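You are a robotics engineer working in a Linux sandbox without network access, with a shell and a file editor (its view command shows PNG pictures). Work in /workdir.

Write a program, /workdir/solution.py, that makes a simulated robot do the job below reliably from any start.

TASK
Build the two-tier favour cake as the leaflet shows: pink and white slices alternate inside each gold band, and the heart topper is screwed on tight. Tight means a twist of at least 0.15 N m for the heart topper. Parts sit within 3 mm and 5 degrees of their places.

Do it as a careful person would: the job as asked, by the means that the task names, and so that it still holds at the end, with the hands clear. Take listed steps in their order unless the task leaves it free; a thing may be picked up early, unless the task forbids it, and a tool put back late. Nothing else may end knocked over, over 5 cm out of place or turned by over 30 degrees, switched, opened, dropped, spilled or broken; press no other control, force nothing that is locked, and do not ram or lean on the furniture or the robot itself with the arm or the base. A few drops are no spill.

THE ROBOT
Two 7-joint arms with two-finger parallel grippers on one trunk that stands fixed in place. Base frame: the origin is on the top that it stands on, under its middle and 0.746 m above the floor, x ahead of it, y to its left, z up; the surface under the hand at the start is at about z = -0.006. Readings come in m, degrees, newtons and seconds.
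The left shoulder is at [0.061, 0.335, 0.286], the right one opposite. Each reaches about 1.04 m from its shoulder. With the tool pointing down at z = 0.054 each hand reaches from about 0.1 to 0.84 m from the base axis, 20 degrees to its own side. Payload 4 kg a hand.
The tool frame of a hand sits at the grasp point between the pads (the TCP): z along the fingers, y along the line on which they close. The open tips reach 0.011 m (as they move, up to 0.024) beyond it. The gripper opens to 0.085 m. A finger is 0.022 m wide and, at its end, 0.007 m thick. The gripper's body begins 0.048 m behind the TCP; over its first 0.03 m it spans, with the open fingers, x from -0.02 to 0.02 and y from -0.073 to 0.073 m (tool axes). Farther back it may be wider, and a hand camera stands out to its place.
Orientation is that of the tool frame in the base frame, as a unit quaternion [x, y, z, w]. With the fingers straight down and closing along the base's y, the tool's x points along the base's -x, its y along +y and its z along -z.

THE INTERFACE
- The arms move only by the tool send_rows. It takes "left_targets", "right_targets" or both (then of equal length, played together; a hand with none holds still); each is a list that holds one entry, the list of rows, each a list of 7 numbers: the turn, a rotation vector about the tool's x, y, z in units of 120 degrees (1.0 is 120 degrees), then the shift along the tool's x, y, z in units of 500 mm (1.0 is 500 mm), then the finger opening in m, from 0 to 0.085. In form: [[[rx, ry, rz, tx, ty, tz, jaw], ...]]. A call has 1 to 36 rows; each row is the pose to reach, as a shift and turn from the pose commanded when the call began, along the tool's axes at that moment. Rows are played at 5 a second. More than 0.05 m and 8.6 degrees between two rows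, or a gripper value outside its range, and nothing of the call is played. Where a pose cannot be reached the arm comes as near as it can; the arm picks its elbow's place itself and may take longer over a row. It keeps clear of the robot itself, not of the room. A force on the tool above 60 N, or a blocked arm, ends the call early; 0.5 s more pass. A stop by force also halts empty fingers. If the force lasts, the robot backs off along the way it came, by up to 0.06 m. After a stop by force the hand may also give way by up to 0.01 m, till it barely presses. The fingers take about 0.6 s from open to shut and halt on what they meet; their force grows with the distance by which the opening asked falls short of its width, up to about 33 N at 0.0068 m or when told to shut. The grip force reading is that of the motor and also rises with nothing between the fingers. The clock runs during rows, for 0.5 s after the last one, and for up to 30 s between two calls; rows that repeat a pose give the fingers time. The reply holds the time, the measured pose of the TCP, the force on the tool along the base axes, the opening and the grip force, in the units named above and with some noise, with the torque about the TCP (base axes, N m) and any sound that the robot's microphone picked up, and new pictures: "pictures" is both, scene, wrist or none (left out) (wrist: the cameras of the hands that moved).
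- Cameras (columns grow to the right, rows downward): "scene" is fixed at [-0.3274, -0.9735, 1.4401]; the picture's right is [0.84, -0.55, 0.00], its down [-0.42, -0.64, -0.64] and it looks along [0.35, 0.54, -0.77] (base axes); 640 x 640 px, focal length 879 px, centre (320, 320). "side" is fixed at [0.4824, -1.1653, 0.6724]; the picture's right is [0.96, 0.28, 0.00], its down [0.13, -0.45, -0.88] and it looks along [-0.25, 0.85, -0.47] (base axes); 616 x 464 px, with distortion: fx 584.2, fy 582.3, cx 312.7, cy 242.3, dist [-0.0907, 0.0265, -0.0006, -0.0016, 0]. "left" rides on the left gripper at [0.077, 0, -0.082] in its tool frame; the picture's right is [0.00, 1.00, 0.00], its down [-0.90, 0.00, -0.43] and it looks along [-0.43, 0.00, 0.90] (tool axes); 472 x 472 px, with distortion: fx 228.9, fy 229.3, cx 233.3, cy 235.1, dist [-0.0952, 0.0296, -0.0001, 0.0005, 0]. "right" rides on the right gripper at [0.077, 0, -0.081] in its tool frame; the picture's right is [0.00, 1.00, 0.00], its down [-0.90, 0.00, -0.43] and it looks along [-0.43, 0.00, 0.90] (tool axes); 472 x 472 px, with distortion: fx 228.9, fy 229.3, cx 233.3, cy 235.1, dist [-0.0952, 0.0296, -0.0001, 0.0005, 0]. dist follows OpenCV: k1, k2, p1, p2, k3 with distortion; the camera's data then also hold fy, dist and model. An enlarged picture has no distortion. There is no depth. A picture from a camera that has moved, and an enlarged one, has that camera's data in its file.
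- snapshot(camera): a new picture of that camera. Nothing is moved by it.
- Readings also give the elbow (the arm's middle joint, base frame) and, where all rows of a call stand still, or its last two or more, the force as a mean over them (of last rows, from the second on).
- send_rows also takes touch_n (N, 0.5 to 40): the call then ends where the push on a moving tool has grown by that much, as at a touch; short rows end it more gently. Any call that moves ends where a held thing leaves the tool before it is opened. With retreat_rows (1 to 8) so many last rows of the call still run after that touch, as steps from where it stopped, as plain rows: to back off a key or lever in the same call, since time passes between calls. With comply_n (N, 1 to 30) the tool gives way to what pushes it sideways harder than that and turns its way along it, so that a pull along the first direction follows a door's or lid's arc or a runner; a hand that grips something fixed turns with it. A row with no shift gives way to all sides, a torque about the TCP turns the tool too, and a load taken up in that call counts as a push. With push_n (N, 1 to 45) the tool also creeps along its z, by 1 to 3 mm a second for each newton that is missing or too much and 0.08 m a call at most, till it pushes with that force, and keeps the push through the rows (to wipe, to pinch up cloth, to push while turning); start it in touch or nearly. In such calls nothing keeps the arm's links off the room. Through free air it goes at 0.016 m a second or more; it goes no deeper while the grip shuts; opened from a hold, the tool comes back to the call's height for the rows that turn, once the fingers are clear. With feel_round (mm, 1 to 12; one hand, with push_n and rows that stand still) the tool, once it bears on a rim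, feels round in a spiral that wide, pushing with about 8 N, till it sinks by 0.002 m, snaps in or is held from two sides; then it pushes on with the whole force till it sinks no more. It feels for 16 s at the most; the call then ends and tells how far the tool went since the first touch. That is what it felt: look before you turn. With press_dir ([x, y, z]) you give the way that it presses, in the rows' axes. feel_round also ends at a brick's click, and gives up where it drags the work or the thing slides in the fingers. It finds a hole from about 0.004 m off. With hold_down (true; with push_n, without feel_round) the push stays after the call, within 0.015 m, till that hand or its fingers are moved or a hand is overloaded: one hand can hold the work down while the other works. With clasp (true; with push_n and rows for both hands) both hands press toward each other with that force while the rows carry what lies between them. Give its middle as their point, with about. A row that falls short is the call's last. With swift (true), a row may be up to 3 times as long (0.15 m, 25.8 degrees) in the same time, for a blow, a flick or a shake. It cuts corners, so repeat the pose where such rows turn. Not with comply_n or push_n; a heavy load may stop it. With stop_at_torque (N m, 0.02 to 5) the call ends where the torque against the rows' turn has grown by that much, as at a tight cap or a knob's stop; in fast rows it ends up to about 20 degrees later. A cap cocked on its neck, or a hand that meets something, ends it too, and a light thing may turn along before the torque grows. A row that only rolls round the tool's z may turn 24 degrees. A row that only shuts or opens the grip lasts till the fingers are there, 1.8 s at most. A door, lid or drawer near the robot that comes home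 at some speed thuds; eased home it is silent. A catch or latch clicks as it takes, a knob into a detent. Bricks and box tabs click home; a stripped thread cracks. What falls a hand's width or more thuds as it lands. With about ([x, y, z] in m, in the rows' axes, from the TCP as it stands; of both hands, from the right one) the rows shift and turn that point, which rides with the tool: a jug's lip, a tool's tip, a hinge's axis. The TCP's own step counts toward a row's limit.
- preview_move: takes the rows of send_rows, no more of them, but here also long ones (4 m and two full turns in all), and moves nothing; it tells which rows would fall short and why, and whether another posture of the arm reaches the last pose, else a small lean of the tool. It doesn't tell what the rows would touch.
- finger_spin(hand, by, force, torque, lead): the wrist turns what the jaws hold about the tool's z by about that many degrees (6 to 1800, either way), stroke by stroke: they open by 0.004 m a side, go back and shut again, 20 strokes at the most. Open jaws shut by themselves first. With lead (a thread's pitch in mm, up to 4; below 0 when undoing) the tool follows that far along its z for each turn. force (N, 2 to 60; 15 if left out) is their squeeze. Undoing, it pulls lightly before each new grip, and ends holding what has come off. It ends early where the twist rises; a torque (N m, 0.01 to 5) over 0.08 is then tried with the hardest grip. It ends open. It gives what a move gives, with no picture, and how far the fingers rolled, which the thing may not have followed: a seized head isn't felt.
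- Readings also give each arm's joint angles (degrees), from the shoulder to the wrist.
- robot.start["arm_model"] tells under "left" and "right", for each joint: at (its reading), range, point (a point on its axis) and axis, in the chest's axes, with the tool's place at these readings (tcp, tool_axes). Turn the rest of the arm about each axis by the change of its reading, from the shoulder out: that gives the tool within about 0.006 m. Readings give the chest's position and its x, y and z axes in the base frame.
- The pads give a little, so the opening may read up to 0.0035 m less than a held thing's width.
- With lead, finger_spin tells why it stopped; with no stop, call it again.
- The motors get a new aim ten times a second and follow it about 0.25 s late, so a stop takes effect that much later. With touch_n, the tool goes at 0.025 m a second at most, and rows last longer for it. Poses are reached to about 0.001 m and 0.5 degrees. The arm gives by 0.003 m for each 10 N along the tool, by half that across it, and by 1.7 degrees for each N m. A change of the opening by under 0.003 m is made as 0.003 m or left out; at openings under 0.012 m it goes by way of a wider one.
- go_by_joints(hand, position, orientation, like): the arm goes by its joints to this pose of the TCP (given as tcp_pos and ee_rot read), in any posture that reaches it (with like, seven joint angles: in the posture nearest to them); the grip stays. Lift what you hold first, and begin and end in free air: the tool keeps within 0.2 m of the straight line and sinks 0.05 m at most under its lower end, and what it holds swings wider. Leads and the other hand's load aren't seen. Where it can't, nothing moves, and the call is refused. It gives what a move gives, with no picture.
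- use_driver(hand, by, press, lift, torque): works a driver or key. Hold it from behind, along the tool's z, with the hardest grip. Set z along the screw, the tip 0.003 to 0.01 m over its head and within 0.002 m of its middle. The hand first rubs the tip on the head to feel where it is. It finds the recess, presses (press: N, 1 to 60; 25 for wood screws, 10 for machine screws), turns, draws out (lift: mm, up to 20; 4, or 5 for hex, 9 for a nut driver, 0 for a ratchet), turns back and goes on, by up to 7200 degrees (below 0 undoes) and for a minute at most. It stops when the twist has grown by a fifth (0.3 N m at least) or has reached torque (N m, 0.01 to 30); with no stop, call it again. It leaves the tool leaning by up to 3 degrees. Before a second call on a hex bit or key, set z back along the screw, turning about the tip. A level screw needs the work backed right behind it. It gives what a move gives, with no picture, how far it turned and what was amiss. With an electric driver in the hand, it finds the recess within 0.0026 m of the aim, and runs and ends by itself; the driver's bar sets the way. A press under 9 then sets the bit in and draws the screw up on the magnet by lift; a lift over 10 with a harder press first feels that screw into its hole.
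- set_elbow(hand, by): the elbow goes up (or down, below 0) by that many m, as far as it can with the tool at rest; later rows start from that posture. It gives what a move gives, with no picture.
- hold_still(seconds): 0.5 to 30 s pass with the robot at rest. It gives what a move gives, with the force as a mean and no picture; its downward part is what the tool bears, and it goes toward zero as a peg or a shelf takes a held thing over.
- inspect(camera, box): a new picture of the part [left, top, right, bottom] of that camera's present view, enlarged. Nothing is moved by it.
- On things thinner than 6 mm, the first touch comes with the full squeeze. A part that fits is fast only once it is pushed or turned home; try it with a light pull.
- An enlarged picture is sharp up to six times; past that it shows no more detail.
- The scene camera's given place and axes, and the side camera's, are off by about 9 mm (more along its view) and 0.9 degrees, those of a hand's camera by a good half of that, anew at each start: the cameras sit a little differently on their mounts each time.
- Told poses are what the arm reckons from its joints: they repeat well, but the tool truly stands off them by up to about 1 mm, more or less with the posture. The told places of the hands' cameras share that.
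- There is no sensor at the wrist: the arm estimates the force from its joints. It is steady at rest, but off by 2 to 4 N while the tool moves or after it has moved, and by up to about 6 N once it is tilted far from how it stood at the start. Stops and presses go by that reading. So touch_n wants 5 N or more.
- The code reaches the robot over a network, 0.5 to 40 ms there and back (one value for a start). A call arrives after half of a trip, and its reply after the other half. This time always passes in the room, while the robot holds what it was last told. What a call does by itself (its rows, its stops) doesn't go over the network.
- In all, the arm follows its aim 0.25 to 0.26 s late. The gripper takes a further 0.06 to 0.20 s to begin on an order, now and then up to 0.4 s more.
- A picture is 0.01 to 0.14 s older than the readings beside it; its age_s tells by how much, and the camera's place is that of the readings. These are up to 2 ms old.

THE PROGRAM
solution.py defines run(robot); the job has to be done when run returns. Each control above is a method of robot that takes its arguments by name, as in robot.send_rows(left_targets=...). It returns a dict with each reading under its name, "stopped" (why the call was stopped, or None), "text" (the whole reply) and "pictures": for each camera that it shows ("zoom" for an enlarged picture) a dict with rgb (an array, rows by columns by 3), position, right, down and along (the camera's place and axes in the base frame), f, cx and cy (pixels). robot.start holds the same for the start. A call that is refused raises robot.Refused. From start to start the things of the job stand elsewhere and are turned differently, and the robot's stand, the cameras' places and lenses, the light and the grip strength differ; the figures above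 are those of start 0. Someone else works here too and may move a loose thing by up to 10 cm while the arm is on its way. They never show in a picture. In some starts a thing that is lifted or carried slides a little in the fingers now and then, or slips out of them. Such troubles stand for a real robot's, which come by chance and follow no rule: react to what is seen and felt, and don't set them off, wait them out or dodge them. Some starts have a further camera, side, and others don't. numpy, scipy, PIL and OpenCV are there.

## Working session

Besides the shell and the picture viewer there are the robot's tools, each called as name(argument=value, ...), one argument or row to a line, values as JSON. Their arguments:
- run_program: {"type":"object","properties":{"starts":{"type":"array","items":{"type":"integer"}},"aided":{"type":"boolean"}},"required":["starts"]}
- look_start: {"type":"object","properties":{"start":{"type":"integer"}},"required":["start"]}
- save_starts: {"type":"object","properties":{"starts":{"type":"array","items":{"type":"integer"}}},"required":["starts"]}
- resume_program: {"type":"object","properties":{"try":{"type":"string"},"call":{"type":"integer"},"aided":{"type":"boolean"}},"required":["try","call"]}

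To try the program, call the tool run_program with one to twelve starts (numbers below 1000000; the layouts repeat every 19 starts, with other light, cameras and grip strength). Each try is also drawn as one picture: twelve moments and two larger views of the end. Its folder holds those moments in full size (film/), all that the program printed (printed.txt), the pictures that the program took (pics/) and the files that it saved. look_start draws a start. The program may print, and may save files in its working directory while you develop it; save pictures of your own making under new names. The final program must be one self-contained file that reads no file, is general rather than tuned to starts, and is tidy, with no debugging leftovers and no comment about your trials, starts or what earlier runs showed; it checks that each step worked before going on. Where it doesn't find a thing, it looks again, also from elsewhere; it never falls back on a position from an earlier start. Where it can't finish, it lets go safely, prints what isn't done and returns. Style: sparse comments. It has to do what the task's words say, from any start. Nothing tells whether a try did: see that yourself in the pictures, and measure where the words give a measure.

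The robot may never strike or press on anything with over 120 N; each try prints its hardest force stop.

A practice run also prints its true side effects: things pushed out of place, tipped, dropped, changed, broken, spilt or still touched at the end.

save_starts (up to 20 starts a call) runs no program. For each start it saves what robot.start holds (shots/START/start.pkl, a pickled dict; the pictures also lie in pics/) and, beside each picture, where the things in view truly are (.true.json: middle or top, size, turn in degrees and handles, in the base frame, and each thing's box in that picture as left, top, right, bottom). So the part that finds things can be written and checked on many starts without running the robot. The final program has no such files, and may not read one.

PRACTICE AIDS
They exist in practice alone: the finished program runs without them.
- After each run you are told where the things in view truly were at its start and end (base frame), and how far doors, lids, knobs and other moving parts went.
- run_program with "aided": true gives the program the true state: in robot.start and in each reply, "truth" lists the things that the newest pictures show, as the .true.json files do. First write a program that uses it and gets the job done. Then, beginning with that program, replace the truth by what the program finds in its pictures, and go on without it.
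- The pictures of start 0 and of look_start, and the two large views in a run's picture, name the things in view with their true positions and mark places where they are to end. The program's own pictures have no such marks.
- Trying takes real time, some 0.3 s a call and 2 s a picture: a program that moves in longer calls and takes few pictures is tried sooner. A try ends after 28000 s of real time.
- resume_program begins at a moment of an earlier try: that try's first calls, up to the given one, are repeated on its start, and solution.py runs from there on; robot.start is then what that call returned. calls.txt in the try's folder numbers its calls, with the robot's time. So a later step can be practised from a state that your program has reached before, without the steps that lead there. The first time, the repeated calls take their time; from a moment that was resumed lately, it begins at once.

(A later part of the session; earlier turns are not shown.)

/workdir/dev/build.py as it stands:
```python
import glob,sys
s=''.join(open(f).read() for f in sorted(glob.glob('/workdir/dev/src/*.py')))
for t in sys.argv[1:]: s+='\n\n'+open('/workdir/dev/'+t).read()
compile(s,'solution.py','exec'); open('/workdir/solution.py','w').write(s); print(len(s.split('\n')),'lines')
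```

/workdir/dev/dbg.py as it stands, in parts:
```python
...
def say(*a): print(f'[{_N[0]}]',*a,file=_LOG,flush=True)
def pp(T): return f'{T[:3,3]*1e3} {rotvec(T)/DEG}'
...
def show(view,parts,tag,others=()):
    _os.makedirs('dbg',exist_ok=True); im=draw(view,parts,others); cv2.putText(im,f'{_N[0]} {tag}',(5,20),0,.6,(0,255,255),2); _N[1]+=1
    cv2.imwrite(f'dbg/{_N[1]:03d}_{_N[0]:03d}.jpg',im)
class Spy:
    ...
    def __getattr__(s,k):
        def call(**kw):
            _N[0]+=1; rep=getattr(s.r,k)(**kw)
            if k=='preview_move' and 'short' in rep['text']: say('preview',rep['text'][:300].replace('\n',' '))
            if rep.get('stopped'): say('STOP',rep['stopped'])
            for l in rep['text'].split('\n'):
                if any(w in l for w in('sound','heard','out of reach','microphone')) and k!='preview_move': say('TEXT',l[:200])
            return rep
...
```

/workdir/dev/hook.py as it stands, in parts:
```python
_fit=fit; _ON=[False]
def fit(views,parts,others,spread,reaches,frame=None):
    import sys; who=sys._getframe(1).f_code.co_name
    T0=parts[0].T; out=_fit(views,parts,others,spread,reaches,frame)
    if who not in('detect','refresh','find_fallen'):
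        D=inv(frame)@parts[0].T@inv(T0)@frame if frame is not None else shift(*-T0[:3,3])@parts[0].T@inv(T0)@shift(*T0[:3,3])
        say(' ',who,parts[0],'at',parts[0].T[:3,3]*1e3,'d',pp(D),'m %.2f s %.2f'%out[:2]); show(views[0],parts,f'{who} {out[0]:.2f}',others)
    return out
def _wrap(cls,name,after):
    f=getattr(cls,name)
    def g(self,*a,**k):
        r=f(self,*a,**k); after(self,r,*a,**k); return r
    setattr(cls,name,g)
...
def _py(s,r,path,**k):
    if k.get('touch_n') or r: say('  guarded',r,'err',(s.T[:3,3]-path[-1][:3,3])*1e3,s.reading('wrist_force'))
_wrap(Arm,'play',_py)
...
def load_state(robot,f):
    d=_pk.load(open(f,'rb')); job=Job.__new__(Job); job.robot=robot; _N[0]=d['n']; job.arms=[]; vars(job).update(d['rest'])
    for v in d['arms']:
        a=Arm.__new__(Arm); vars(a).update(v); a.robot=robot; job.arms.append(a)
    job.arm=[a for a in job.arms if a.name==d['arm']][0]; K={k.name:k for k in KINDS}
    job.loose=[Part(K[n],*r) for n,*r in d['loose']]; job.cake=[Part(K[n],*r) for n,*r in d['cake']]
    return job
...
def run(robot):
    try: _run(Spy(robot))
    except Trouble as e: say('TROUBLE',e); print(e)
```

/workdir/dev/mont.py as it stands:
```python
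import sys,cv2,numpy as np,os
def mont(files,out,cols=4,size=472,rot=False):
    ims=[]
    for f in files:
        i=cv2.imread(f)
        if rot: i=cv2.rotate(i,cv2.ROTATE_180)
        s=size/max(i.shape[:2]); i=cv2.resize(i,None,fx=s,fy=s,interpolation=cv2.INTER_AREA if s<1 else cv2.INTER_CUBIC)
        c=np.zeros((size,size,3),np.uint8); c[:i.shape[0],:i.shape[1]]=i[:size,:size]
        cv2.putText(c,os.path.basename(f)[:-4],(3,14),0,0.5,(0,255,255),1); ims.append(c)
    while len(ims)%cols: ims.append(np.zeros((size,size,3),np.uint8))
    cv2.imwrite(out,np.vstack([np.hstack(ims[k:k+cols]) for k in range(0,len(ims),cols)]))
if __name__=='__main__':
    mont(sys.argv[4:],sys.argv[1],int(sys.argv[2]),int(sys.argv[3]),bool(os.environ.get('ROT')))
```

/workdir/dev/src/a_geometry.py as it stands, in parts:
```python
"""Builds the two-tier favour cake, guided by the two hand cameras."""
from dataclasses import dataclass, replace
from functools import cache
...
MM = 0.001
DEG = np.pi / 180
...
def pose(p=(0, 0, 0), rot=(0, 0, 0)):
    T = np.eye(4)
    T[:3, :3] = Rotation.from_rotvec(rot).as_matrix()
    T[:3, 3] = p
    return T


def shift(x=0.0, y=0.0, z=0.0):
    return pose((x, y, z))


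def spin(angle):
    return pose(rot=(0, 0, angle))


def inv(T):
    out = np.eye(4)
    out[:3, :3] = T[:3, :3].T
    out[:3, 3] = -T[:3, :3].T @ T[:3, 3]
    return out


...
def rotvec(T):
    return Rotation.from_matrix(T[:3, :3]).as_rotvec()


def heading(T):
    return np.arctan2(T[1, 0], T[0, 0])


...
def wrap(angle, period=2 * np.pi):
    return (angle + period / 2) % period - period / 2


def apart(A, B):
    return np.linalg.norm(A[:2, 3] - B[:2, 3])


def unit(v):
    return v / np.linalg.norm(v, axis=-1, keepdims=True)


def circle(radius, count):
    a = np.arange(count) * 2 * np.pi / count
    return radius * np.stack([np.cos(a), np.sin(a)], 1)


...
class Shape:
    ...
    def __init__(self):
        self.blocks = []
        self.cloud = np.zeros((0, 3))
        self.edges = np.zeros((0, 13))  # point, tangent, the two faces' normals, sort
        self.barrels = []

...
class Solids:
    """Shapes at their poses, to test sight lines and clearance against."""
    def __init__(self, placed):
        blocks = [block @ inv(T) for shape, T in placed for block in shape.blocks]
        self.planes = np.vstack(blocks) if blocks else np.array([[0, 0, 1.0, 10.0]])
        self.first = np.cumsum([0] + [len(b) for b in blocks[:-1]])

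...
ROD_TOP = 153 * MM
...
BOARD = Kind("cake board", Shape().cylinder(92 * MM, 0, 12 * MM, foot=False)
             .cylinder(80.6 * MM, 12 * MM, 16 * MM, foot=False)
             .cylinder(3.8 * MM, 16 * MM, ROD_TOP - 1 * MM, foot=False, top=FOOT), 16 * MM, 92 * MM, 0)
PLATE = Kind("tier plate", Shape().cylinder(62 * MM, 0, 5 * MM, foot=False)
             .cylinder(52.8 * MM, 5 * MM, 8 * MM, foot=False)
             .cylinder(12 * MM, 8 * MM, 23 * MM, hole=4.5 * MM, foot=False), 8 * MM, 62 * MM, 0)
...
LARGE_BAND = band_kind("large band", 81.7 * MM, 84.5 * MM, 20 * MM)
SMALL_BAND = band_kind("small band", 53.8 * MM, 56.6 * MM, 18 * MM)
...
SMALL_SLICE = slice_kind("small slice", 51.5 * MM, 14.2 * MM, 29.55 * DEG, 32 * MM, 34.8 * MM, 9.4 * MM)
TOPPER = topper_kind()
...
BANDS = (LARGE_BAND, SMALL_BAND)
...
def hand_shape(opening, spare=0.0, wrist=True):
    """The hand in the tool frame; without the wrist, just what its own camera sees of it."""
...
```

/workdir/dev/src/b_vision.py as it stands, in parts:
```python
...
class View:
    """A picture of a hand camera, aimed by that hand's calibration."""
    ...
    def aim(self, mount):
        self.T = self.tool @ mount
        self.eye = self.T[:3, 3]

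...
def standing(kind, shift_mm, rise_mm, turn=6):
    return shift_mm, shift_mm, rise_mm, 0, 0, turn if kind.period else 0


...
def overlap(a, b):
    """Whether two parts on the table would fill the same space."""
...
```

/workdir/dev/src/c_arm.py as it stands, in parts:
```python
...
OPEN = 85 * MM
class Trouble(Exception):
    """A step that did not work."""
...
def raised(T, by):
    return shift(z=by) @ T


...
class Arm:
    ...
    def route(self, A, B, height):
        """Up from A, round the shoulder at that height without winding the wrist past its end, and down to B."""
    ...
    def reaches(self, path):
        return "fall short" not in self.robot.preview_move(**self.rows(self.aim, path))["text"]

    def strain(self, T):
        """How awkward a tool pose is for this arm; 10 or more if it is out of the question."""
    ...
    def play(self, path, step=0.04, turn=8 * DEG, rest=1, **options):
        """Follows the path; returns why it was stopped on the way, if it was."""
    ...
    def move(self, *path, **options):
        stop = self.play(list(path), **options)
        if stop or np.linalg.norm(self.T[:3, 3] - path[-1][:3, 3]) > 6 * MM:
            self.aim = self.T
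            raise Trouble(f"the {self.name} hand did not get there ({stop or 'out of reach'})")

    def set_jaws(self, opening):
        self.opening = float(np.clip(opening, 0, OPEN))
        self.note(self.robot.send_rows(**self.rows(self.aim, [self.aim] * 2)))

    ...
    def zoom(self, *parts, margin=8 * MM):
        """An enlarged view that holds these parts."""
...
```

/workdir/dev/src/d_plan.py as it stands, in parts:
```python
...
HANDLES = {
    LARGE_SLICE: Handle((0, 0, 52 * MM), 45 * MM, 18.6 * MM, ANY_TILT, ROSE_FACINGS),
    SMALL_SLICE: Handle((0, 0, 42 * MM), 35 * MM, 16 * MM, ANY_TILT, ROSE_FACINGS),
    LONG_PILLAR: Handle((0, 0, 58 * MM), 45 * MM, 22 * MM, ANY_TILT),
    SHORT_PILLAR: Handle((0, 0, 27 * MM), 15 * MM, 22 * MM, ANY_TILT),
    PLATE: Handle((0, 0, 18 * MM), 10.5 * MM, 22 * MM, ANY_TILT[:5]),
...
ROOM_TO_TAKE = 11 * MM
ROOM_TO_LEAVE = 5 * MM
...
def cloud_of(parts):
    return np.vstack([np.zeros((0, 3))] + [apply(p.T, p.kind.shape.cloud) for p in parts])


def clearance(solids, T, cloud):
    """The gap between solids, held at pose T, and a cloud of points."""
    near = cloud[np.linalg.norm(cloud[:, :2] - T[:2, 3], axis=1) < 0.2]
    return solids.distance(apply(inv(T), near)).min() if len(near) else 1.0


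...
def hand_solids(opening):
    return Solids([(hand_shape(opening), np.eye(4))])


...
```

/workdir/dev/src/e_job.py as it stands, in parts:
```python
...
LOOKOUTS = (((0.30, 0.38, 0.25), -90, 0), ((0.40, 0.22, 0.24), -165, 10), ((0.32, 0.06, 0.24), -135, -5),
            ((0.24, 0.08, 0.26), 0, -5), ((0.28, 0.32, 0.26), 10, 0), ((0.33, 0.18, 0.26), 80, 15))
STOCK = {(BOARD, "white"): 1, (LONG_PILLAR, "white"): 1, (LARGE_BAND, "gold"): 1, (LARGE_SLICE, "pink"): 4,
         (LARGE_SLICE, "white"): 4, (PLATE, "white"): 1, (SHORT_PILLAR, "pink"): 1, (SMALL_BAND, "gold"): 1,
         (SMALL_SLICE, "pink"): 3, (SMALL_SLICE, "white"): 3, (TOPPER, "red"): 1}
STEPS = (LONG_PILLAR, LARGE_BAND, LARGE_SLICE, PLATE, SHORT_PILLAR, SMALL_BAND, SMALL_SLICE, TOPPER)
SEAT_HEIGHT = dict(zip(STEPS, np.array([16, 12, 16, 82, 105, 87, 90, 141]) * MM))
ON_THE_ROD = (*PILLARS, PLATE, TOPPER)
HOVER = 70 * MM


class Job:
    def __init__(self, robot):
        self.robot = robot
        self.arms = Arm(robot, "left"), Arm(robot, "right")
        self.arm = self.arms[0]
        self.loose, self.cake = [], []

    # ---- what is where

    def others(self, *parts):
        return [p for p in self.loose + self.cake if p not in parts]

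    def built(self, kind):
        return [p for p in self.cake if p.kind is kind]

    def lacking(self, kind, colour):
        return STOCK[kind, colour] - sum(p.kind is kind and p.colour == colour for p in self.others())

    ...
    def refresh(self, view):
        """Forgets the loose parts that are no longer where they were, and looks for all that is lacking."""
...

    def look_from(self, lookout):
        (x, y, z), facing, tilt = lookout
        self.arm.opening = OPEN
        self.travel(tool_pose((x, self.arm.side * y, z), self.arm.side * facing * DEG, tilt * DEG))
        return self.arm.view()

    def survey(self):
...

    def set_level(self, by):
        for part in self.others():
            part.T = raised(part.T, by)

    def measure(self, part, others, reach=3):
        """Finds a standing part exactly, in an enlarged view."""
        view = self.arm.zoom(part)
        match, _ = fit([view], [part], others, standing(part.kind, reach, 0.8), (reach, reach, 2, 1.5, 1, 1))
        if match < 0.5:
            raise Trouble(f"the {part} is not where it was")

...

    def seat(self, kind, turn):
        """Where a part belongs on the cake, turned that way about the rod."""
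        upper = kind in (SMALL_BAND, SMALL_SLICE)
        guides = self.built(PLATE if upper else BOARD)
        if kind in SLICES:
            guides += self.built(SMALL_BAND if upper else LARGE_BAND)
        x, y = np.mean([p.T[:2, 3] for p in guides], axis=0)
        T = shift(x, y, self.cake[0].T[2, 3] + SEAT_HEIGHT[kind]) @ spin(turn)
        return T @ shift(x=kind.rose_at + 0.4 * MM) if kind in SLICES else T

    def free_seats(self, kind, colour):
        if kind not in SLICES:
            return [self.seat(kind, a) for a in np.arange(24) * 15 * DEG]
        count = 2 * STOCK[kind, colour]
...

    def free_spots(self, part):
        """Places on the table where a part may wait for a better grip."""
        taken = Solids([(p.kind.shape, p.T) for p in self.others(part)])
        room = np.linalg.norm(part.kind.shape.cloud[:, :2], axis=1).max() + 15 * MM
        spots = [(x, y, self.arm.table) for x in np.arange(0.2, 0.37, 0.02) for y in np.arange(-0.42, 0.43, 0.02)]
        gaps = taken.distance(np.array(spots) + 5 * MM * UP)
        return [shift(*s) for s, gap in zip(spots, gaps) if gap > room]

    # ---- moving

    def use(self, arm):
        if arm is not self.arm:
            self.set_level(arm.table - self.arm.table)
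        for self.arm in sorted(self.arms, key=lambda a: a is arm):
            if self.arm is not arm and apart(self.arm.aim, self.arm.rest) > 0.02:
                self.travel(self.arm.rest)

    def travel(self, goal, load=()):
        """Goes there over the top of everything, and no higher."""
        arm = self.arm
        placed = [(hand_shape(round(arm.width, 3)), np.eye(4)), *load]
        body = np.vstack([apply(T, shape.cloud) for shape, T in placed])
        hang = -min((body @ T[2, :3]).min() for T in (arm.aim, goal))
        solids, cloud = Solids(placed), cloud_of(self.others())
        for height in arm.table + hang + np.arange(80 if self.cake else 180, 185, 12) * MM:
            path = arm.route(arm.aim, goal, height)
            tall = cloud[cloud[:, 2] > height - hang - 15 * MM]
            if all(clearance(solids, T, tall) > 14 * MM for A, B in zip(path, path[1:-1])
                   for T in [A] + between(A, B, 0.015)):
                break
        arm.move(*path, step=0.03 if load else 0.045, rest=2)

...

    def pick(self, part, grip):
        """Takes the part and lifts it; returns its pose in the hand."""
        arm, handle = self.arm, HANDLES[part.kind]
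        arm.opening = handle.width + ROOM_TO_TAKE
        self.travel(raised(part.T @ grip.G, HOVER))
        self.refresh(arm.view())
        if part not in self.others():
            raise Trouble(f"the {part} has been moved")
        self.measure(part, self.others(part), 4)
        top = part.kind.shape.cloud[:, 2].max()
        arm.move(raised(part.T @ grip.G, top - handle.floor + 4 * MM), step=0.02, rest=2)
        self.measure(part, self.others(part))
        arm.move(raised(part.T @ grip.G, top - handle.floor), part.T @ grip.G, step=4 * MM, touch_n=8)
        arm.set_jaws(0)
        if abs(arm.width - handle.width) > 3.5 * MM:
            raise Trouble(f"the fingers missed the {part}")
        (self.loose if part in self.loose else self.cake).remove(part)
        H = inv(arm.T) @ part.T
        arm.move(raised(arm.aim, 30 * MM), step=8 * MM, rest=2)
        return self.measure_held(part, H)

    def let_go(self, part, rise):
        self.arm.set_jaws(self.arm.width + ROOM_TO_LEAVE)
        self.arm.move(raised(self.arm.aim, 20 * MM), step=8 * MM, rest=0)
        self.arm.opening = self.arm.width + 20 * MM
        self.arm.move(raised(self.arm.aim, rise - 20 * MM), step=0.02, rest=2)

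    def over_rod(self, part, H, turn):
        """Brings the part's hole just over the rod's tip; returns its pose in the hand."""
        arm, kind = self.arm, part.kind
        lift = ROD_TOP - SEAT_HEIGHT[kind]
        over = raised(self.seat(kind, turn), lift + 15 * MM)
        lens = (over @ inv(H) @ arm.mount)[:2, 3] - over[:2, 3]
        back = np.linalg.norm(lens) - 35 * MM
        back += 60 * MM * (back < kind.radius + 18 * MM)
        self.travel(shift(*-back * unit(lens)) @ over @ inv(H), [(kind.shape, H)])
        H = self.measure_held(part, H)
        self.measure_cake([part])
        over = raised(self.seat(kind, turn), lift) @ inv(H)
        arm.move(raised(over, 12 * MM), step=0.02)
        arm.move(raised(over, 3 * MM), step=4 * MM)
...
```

```bash
cd /workdir/dev; python - <<'E'
import re
s=open('src/e_job.py').read()
s=s.replace("np.array([16, 12, 16, 82, 105, 87, 90, 141])","np.array([17, 13, 17, 83, 106, 88, 91, 142])")
s=s.replace("""        self.loose, self.cake = [], []
""","""        self.loose, self.cake = [], []
        self.held, self.H = None, np.eye(4)
""")
a=s.index("    def measure(self"); b=s.index("    def seat(self")
s=s[:a]+'''    def measure(self, part, reach=3):
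        """Finds a standing part exactly, in an enlarged view."""
        view = self.arm.zoom(part)
        match, _ = fit([view], [part], self.others(part), standing(part.kind, reach, 0.8), (reach, reach, 2, 1.5, 1, 1))
        if match < 0.5:
            raise Trouble(f"the {part} is not where it was")

    def measure_held(self):
        """Finds how the part sits in the hand now; it may have slid or turned."""
        part = self.held
        if not self.holding():
            raise Trouble(f"the {part} has slipped out")
        part.T = self.arm.T @ self.H
        view = self.arm.zoom(part, margin=12 * MM)
        best = replace(part, T=view.tool @ self.H)
        best.match = fit([view], [best], [], (2, 1, 2, 1.5, 5, 4), (4, 3, 2, 1.5, 1, 1), view.tool)[0] + 0.1
        for slide in SLIDES:
            if best.match > 0.88:
                break
            trial = replace(part, T=view.tool @ slide @ self.H)
            trial.match, _ = fit([view], [trial], [], (5, 1.5, 5, 6, 10, 10), (5, 5, 4, 3, 2, 1.5, 1, 1), view.tool)
            best = max(best, trial, key=lambda p: p.match)
        if best.match < 0.55:
            raise Trouble(f"the {part} sits badly in the hand")
        part.T, self.H = best.T, inv(view.tool) @ best.T

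    def measure_cake(self, kinds=()):
        """Finds the board exactly, and then the built parts of these kinds."""
        board, held = self.cake[0], [self.held] if self.held else []
        view, before = self.arm.zoom(board), board.T
        board.T = shift(*board.T[:2, 3], self.arm.table)
        match, _ = fit([view], [board], self.others(board) + held, standing(BOARD, 3, 0.1), (4, 3, 2, 1.5, 1, 1))
        if match < 0.5:
            raise Trouble("the board is not where it was")
        for part in self.cake[1:]:
            part.T = board.T @ inv(before) @ part.T
        for part in (p for p in self.cake if p.kind in kinds):
            fit([view], [part], self.others(part) + held, standing(part.kind, 0.7, 0.1, 1.5), (1.5, 1.5, 1, 1))

    def holding(self):
        return self.held is not None and self.arm.width > 0.4 * HANDLES[self.held.kind].width

'''+s[b:]
s=s.replace('''HOVER = 70 * MM
''','''HOVER = 70 * MM
SLIDES = [pose((x * MM, 0, z * MM), np.radians((0, pitch, roll))) for x, z, pitch, roll in sorted(
    product((0, -6, 6), (0, 6), (0, -10, 10), (0, -10, 10)), key=np.count_nonzero)]
''')
s=s.replace('''    def travel(self, goal, load=()):
        """Goes there over the top of everything, and no higher."""
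        arm = self.arm
        placed = [(hand_shape(round(arm.width, 3)), np.eye(4)), *load]
''','''    def travel(self, goal):
        """Goes there over the top of everything, and no higher."""
        arm, load = self.arm, [(self.held.kind.shape, self.H)] if self.held else []
        placed = [(hand_shape(round(w, 3)), np.eye(4)) for w in (arm.width, max(arm.width, arm.opening))] + load
''')
a=s.index("    def pick(self")
s=s[:a]+'''    def pick(self, part, grip):
        arm, handle = self.arm, HANDLES[part.kind]
        arm.opening = handle.width + ROOM_TO_TAKE
        self.travel(raised(part.T @ grip.G, HOVER))
        self.refresh(arm.view())
        if part not in self.others():
            raise Trouble(f"the {part} has been moved")
        self.measure(part, 4)
        top = part.kind.shape.cloud[:, 2].max()
        arm.move(raised(part.T @ grip.G, top - handle.floor + 4 * MM), step=0.02, rest=2)
        self.measure(part)
        arm.move(raised(part.T @ grip.G, top - handle.floor), part.T @ grip.G, step=4 * MM, touch_n=8)
        arm.set_jaws(0)
        if abs(arm.width - handle.width) > 3.5 * MM:
            raise Trouble(f"the fingers missed the {part}")
        (self.loose if part in self.loose else self.cake).remove(part)
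        self.held, self.H = part, inv(arm.T) @ part.T
        arm.move(raised(arm.aim, 30 * MM), step=8 * MM, rest=2)
        self.measure_held()

    def carrying(self, T):
        """The tool pose that puts the held part at T."""
        return T @ inv(self.H)

    def let_go(self, rise=60 * MM):
        arm, self.held = self.arm, None
        arm.set_jaws(arm.width + ROOM_TO_LEAVE)
        arm.move(raised(arm.aim, 20 * MM), step=8 * MM, rest=0)
        arm.opening = min(arm.width + 20 * MM, OPEN)
        arm.move(raised(arm.aim, rise - 20 * MM), step=0.02, rest=2)

    def set_down(self, T):
        """Lowers the held part the last millimetres, till it stands."""
        self.arm.play([self.carrying(raised(T, -0.6 * MM))], step=1 * MM, touch_n=6)
        if not self.holding() or (self.arm.T @ self.H)[2, 3] > T[2, 3] + 2.5 * MM:
            raise Trouble(f"the {self.held} does not go down")

    def over_rod(self, turn):
        """Brings the held part's hole just over the rod's tip; returns that pose of the part."""
        arm, kind = self.arm, self.held.kind
        lift = ROD_TOP - SEAT_HEIGHT[kind]
        over = raised(self.seat(kind, turn), lift + 15 * MM)
        lens = (self.carrying(over) @ arm.mount)[:2, 3] - over[:2, 3]
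        back = np.linalg.norm(lens) - 35 * MM
        back += 60 * MM * (back < kind.radius + 18 * MM)
        self.travel(shift(*-back * unit(lens)) @ self.carrying(over))
        self.measure_held()
        self.measure_cake()
        over = raised(self.seat(kind, turn), lift)
        arm.move(self.carrying(raised(over, 12 * MM)), step=0.02)
        self.measure_held()
        arm.move(self.carrying(raised(over, 3 * MM)), step=4 * MM)
        return over

    def thread(self, turn):
        arm, kind = self.arm, self.held.kind
        over = self.over_rod(turn)
        for x, y in np.vstack([(0, 0), circle(1.4 * MM, 6), circle(2.8 * MM, 12)]):
            arm.move(self.carrying(shift(x, y, 3 * MM) @ over), step=2 * MM)
            if not arm.play([self.carrying(shift(x, y, -8 * MM) @ over)], step=1 * MM, touch_n=6):
                break
            arm.move(raised(arm.aim, 5 * MM), step=2 * MM, rest=0)
        else:
            raise Trouble(f"the {self.held} does not go onto the rod")
        home = shift(x, y) @ self.seat(kind, turn)
        arm.move(self.carrying(raised(home, 3 * MM)), step=5 * MM, touch_n=8, rest=0)
        self.set_down(home)

    def lay_band(self, turn):
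        kind = self.held.kind
        self.travel(self.carrying(raised(self.seat(kind, turn), 25 * MM)))
        self.measure_held()
        self.measure_cake([PLATE])
        self.arm.move(self.carrying(raised(self.seat(kind, turn), 7 * MM)), step=6 * MM)
        self.set_down(self.seat(kind, turn))

    def set_slice(self, turn):
        """Lowers a slice wide of its neighbours, slides it in over the band and sets it down."""
        arm, kind = self.arm, self.held.kind
        wide = shift(x=6 * MM)
        self.travel(self.carrying(raised(self.seat(kind, turn) @ wide, kind.height + 12 * MM)))
        self.measure_held()
        self.measure_cake([PLATE, SMALL_BAND] if kind is SMALL_SLICE else [LARGE_BAND])
        seat = self.seat(kind, turn)
        arm.move(self.carrying(raised(seat @ wide, kind.height + 5 * MM)), step=4 * MM)
        way = raised(seat @ wide, 19 * MM), raised(seat, 19 * MM), raised(seat, 3 * MM)
        arm.move(*map(self.carrying, way), step=3 * MM, touch_n=7, rest=0)
        self.set_down(seat)

    def add(self, kind):
        parts = [p for p in self.loose if p.kind is kind]
        plan = self.plan(parts, {p.colour: self.free_seats(kind, p.colour) for p in parts}, kind is TOPPER)
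        if not plan:
            raise Trouble("no plan")
        part, turn = plan.part, heading(plan.goal)
        self.pick(part, plan.grip)
        if kind is TOPPER:
            return self.screw_on(turn)
        (self.thread if kind in ON_THE_ROD else self.lay_band if kind in BANDS else self.set_slice)(turn)
        part.T = self.seat(kind, turn)
        self.cake.append(part)
        self.let_go()
        self.measure(part)

    def build(self):
        self.survey()
        self.finish()

    def finish(self):
        for kind in STEPS[:-1]:
            while len(self.built(kind)) < sum(n for (k, _), n in STOCK.items() if k is kind):
                self.add(kind)


def run(robot):
    Job(robot).build()
'''
open('src/e_job.py','w').write(s)
h=open('hook.py').read()
h=h.replace("job.robot=robot; _N[0]","job.robot=robot; job.held=None; job.H=np.eye(4); _N[0]")
h=h.replace("show(views[0],parts,f'{who} {out[0]:.2f}',others)","(out[0]<0.8 or _ALL[0]) and show(views[0],parts,f'{who} {out[0]:.2f}',others)")
h=h.replace("_fit=fit; _ON=[False]","_fit=fit; _ALL=[True]")
open('hook.py','w').write(h)
E
python build.py dbg.py hook.py
```

```text
1210 lines
```

run_program(
  starts=[0],
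)

```text
start 0: the program ran to its end; ended at 133 s after 68 calls; force stops 0; side effects: cake band large is still touched; picture: runs/013_start0/film.png
truly, at the start (base frame, m): cake board middle [0.271, -0.012, 0.07], turned -93.0 degrees; long white pillar middle [0.398, -0.397, 0.027], turned -64.0 degrees; large gold band middle [0.394, -0.233, 0.004], turned -93.0 degrees; silver tier plate middle [0.444, 0.09, 0.005], turned -93.0 degrees; short pink pillar middle [0.15, -0.344, 0.012], turned -72.0 degrees; small gold band middle [0.374, -0.227, 0.003], turned -83.0 degrees; large pink cake slice middle [0.229, 0.135, 0.023], turned -99.0 degrees; large white cake slice middle [0.096, 0.223, 0.023], turned -97.0 degrees; large pink cake slice middle [0.213, 0.246, 0.023], turned -58.0 degrees; large white cake slice middle [0.321, 0.133, 0.023], turned -96.0 degrees; large pink cake slice middle [0.245, 0.369, 0.023], turned -114.0 degrees; large white cake slice middle [0.327, 0.267, 0.023], turned -90.0 degrees; large pink cake slice middle [0.446, 0.227, 0.023], turned -95.0 degrees; large white cake slice middle [0.433, 0.345, 0.023], turned -74.0 degrees; small pink cake slice middle [0.078, -0.138, 0.018], turned -102.0 degrees; small white cake slice middle [0.189, -0.156, 0.018], turned -77.0 degrees
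truly, at the end (base frame, m): cake board middle [0.271, -0.012, 0.07], turned -93.0 degrees; long white pillar middle [0.271, -0.011, 0.044], turned -111.0 degrees; large gold band middle [0.271, -0.01, 0.022], turned -107.0 degrees; silver tier plate middle [0.444, 0.09, 0.005], turned -93.0 degrees; short pink pillar middle [0.15, -0.344, 0.012], turned -72.0 degrees; small gold band middle [0.374, -0.227, 0.003], turned -83.0 degrees; large pink cake slice middle [0.229, 0.135, 0.023], turned -99.0 degrees; large white cake slice middle [0.096, 0.223, 0.023], turned -97.0 degrees; large pink cake slice middle [0.213, 0.246, 0.023], turned -58.0 degrees; large white cake slice middle [0.321, 0.133, 0.023], turned -96.0 degrees; large pink cake slice middle [0.245, 0.369, 0.023], turned -114.0 degrees; large white cake slice middle [0.327, 0.267, 0.023], turned -90.0 degrees; large pink cake slice middle [0.446, 0.227, 0.023], turned -95.0 degrees; large white cake slice middle [0.433, 0.345, 0.023], turned -74.0 degrees; small pink cake slice middle [0.078, -0.138, 0.018], turned -102.0 degrees; small white cake slice middle [0.189, -0.156, 0.018], turned -77.0 degrees
the gold large band does not go down
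```

```bash
cd /workdir; tail -14 runs/013_start0/log.txt | cut -c1-220; python dev/mont.py /tmp/m.png 2 700 $(ls runs/013_start0/dbg/*.jpg | tail -2)
```

```text
[49]   jaws 27.3 27.1 0.1 [1.3 0.2 0.2]
[52]   measure white long pillar at [271.9 -10.8  10.7] d [-0.1  0.4 -0.4] [0. 0. 0.] m 0.99 s 0.87
[52] STATE 52 19 2
[54] PLAN gold large band right from [ 394.  -232.3] to [272.  -11.2   7.2] 135 facing 180 tilt 0 strain 0.0 0.0 [ 23.2  39.4 -29.2  95.3  -2.1  67.1 -48.2]
[57]   measure gold large band at [ 394.  -233.    -4.6] d [-0.1 -0.7  1.1] [0. 0. 0.] m 1.00 s 0.79
[59]   measure gold large band at [ 393.9 -233.2   -4.9] d [-0.1 -0.2 -0.3] [ 0. -0. -0.] m 1.00 s 0.46
[60]   guarded None err [0. 0. 0.] [0.3 0.  0. ]
[61]   jaws 0.0 1.7 26.0 [0.3 0.  0. ]
[63]   measure_held gold large band at [ 394.5 -233.6   23.8] d [0.1 0.4 0.8] [ 0.  -0.1  0.5] m 1.00 s 0.33
[65]   measure_held gold large band at [270.8 -11.   29.8] d [-0.   0.3  2.2] [-0.2 -1.8  0.2] m 0.82 s 0.35
[66]   measure_cake white cake board at [271.3 -10.7  -5.6] d [-0.7  0.6  0.1] [ 0. -0.  0.] m 0.83 s 0.40
[68] STOP stopped in row 5 (right hand): the force on the tool changed by as much as was asked; the commanded pose now lies on the row's line, as far along as the tool got
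[68]   guarded stopped in row 5 (right hand): the force on the tool changed by as much as was asked; the commanded pose now lies on the row's line, as far along as the tool got err [-0.5 -0.6  4.7] [0.3 0.4 1.2]
[68] TROUBLE the gold large band does not go down
```

View /tmp/m.png

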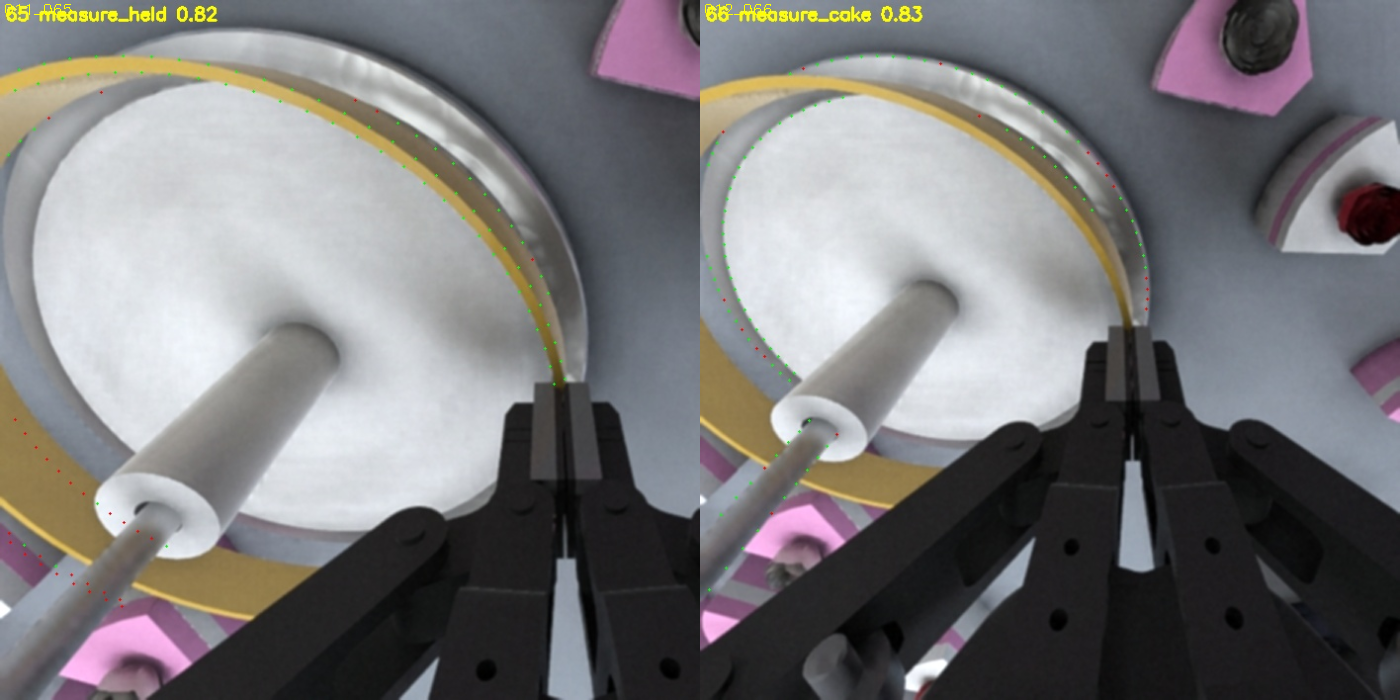

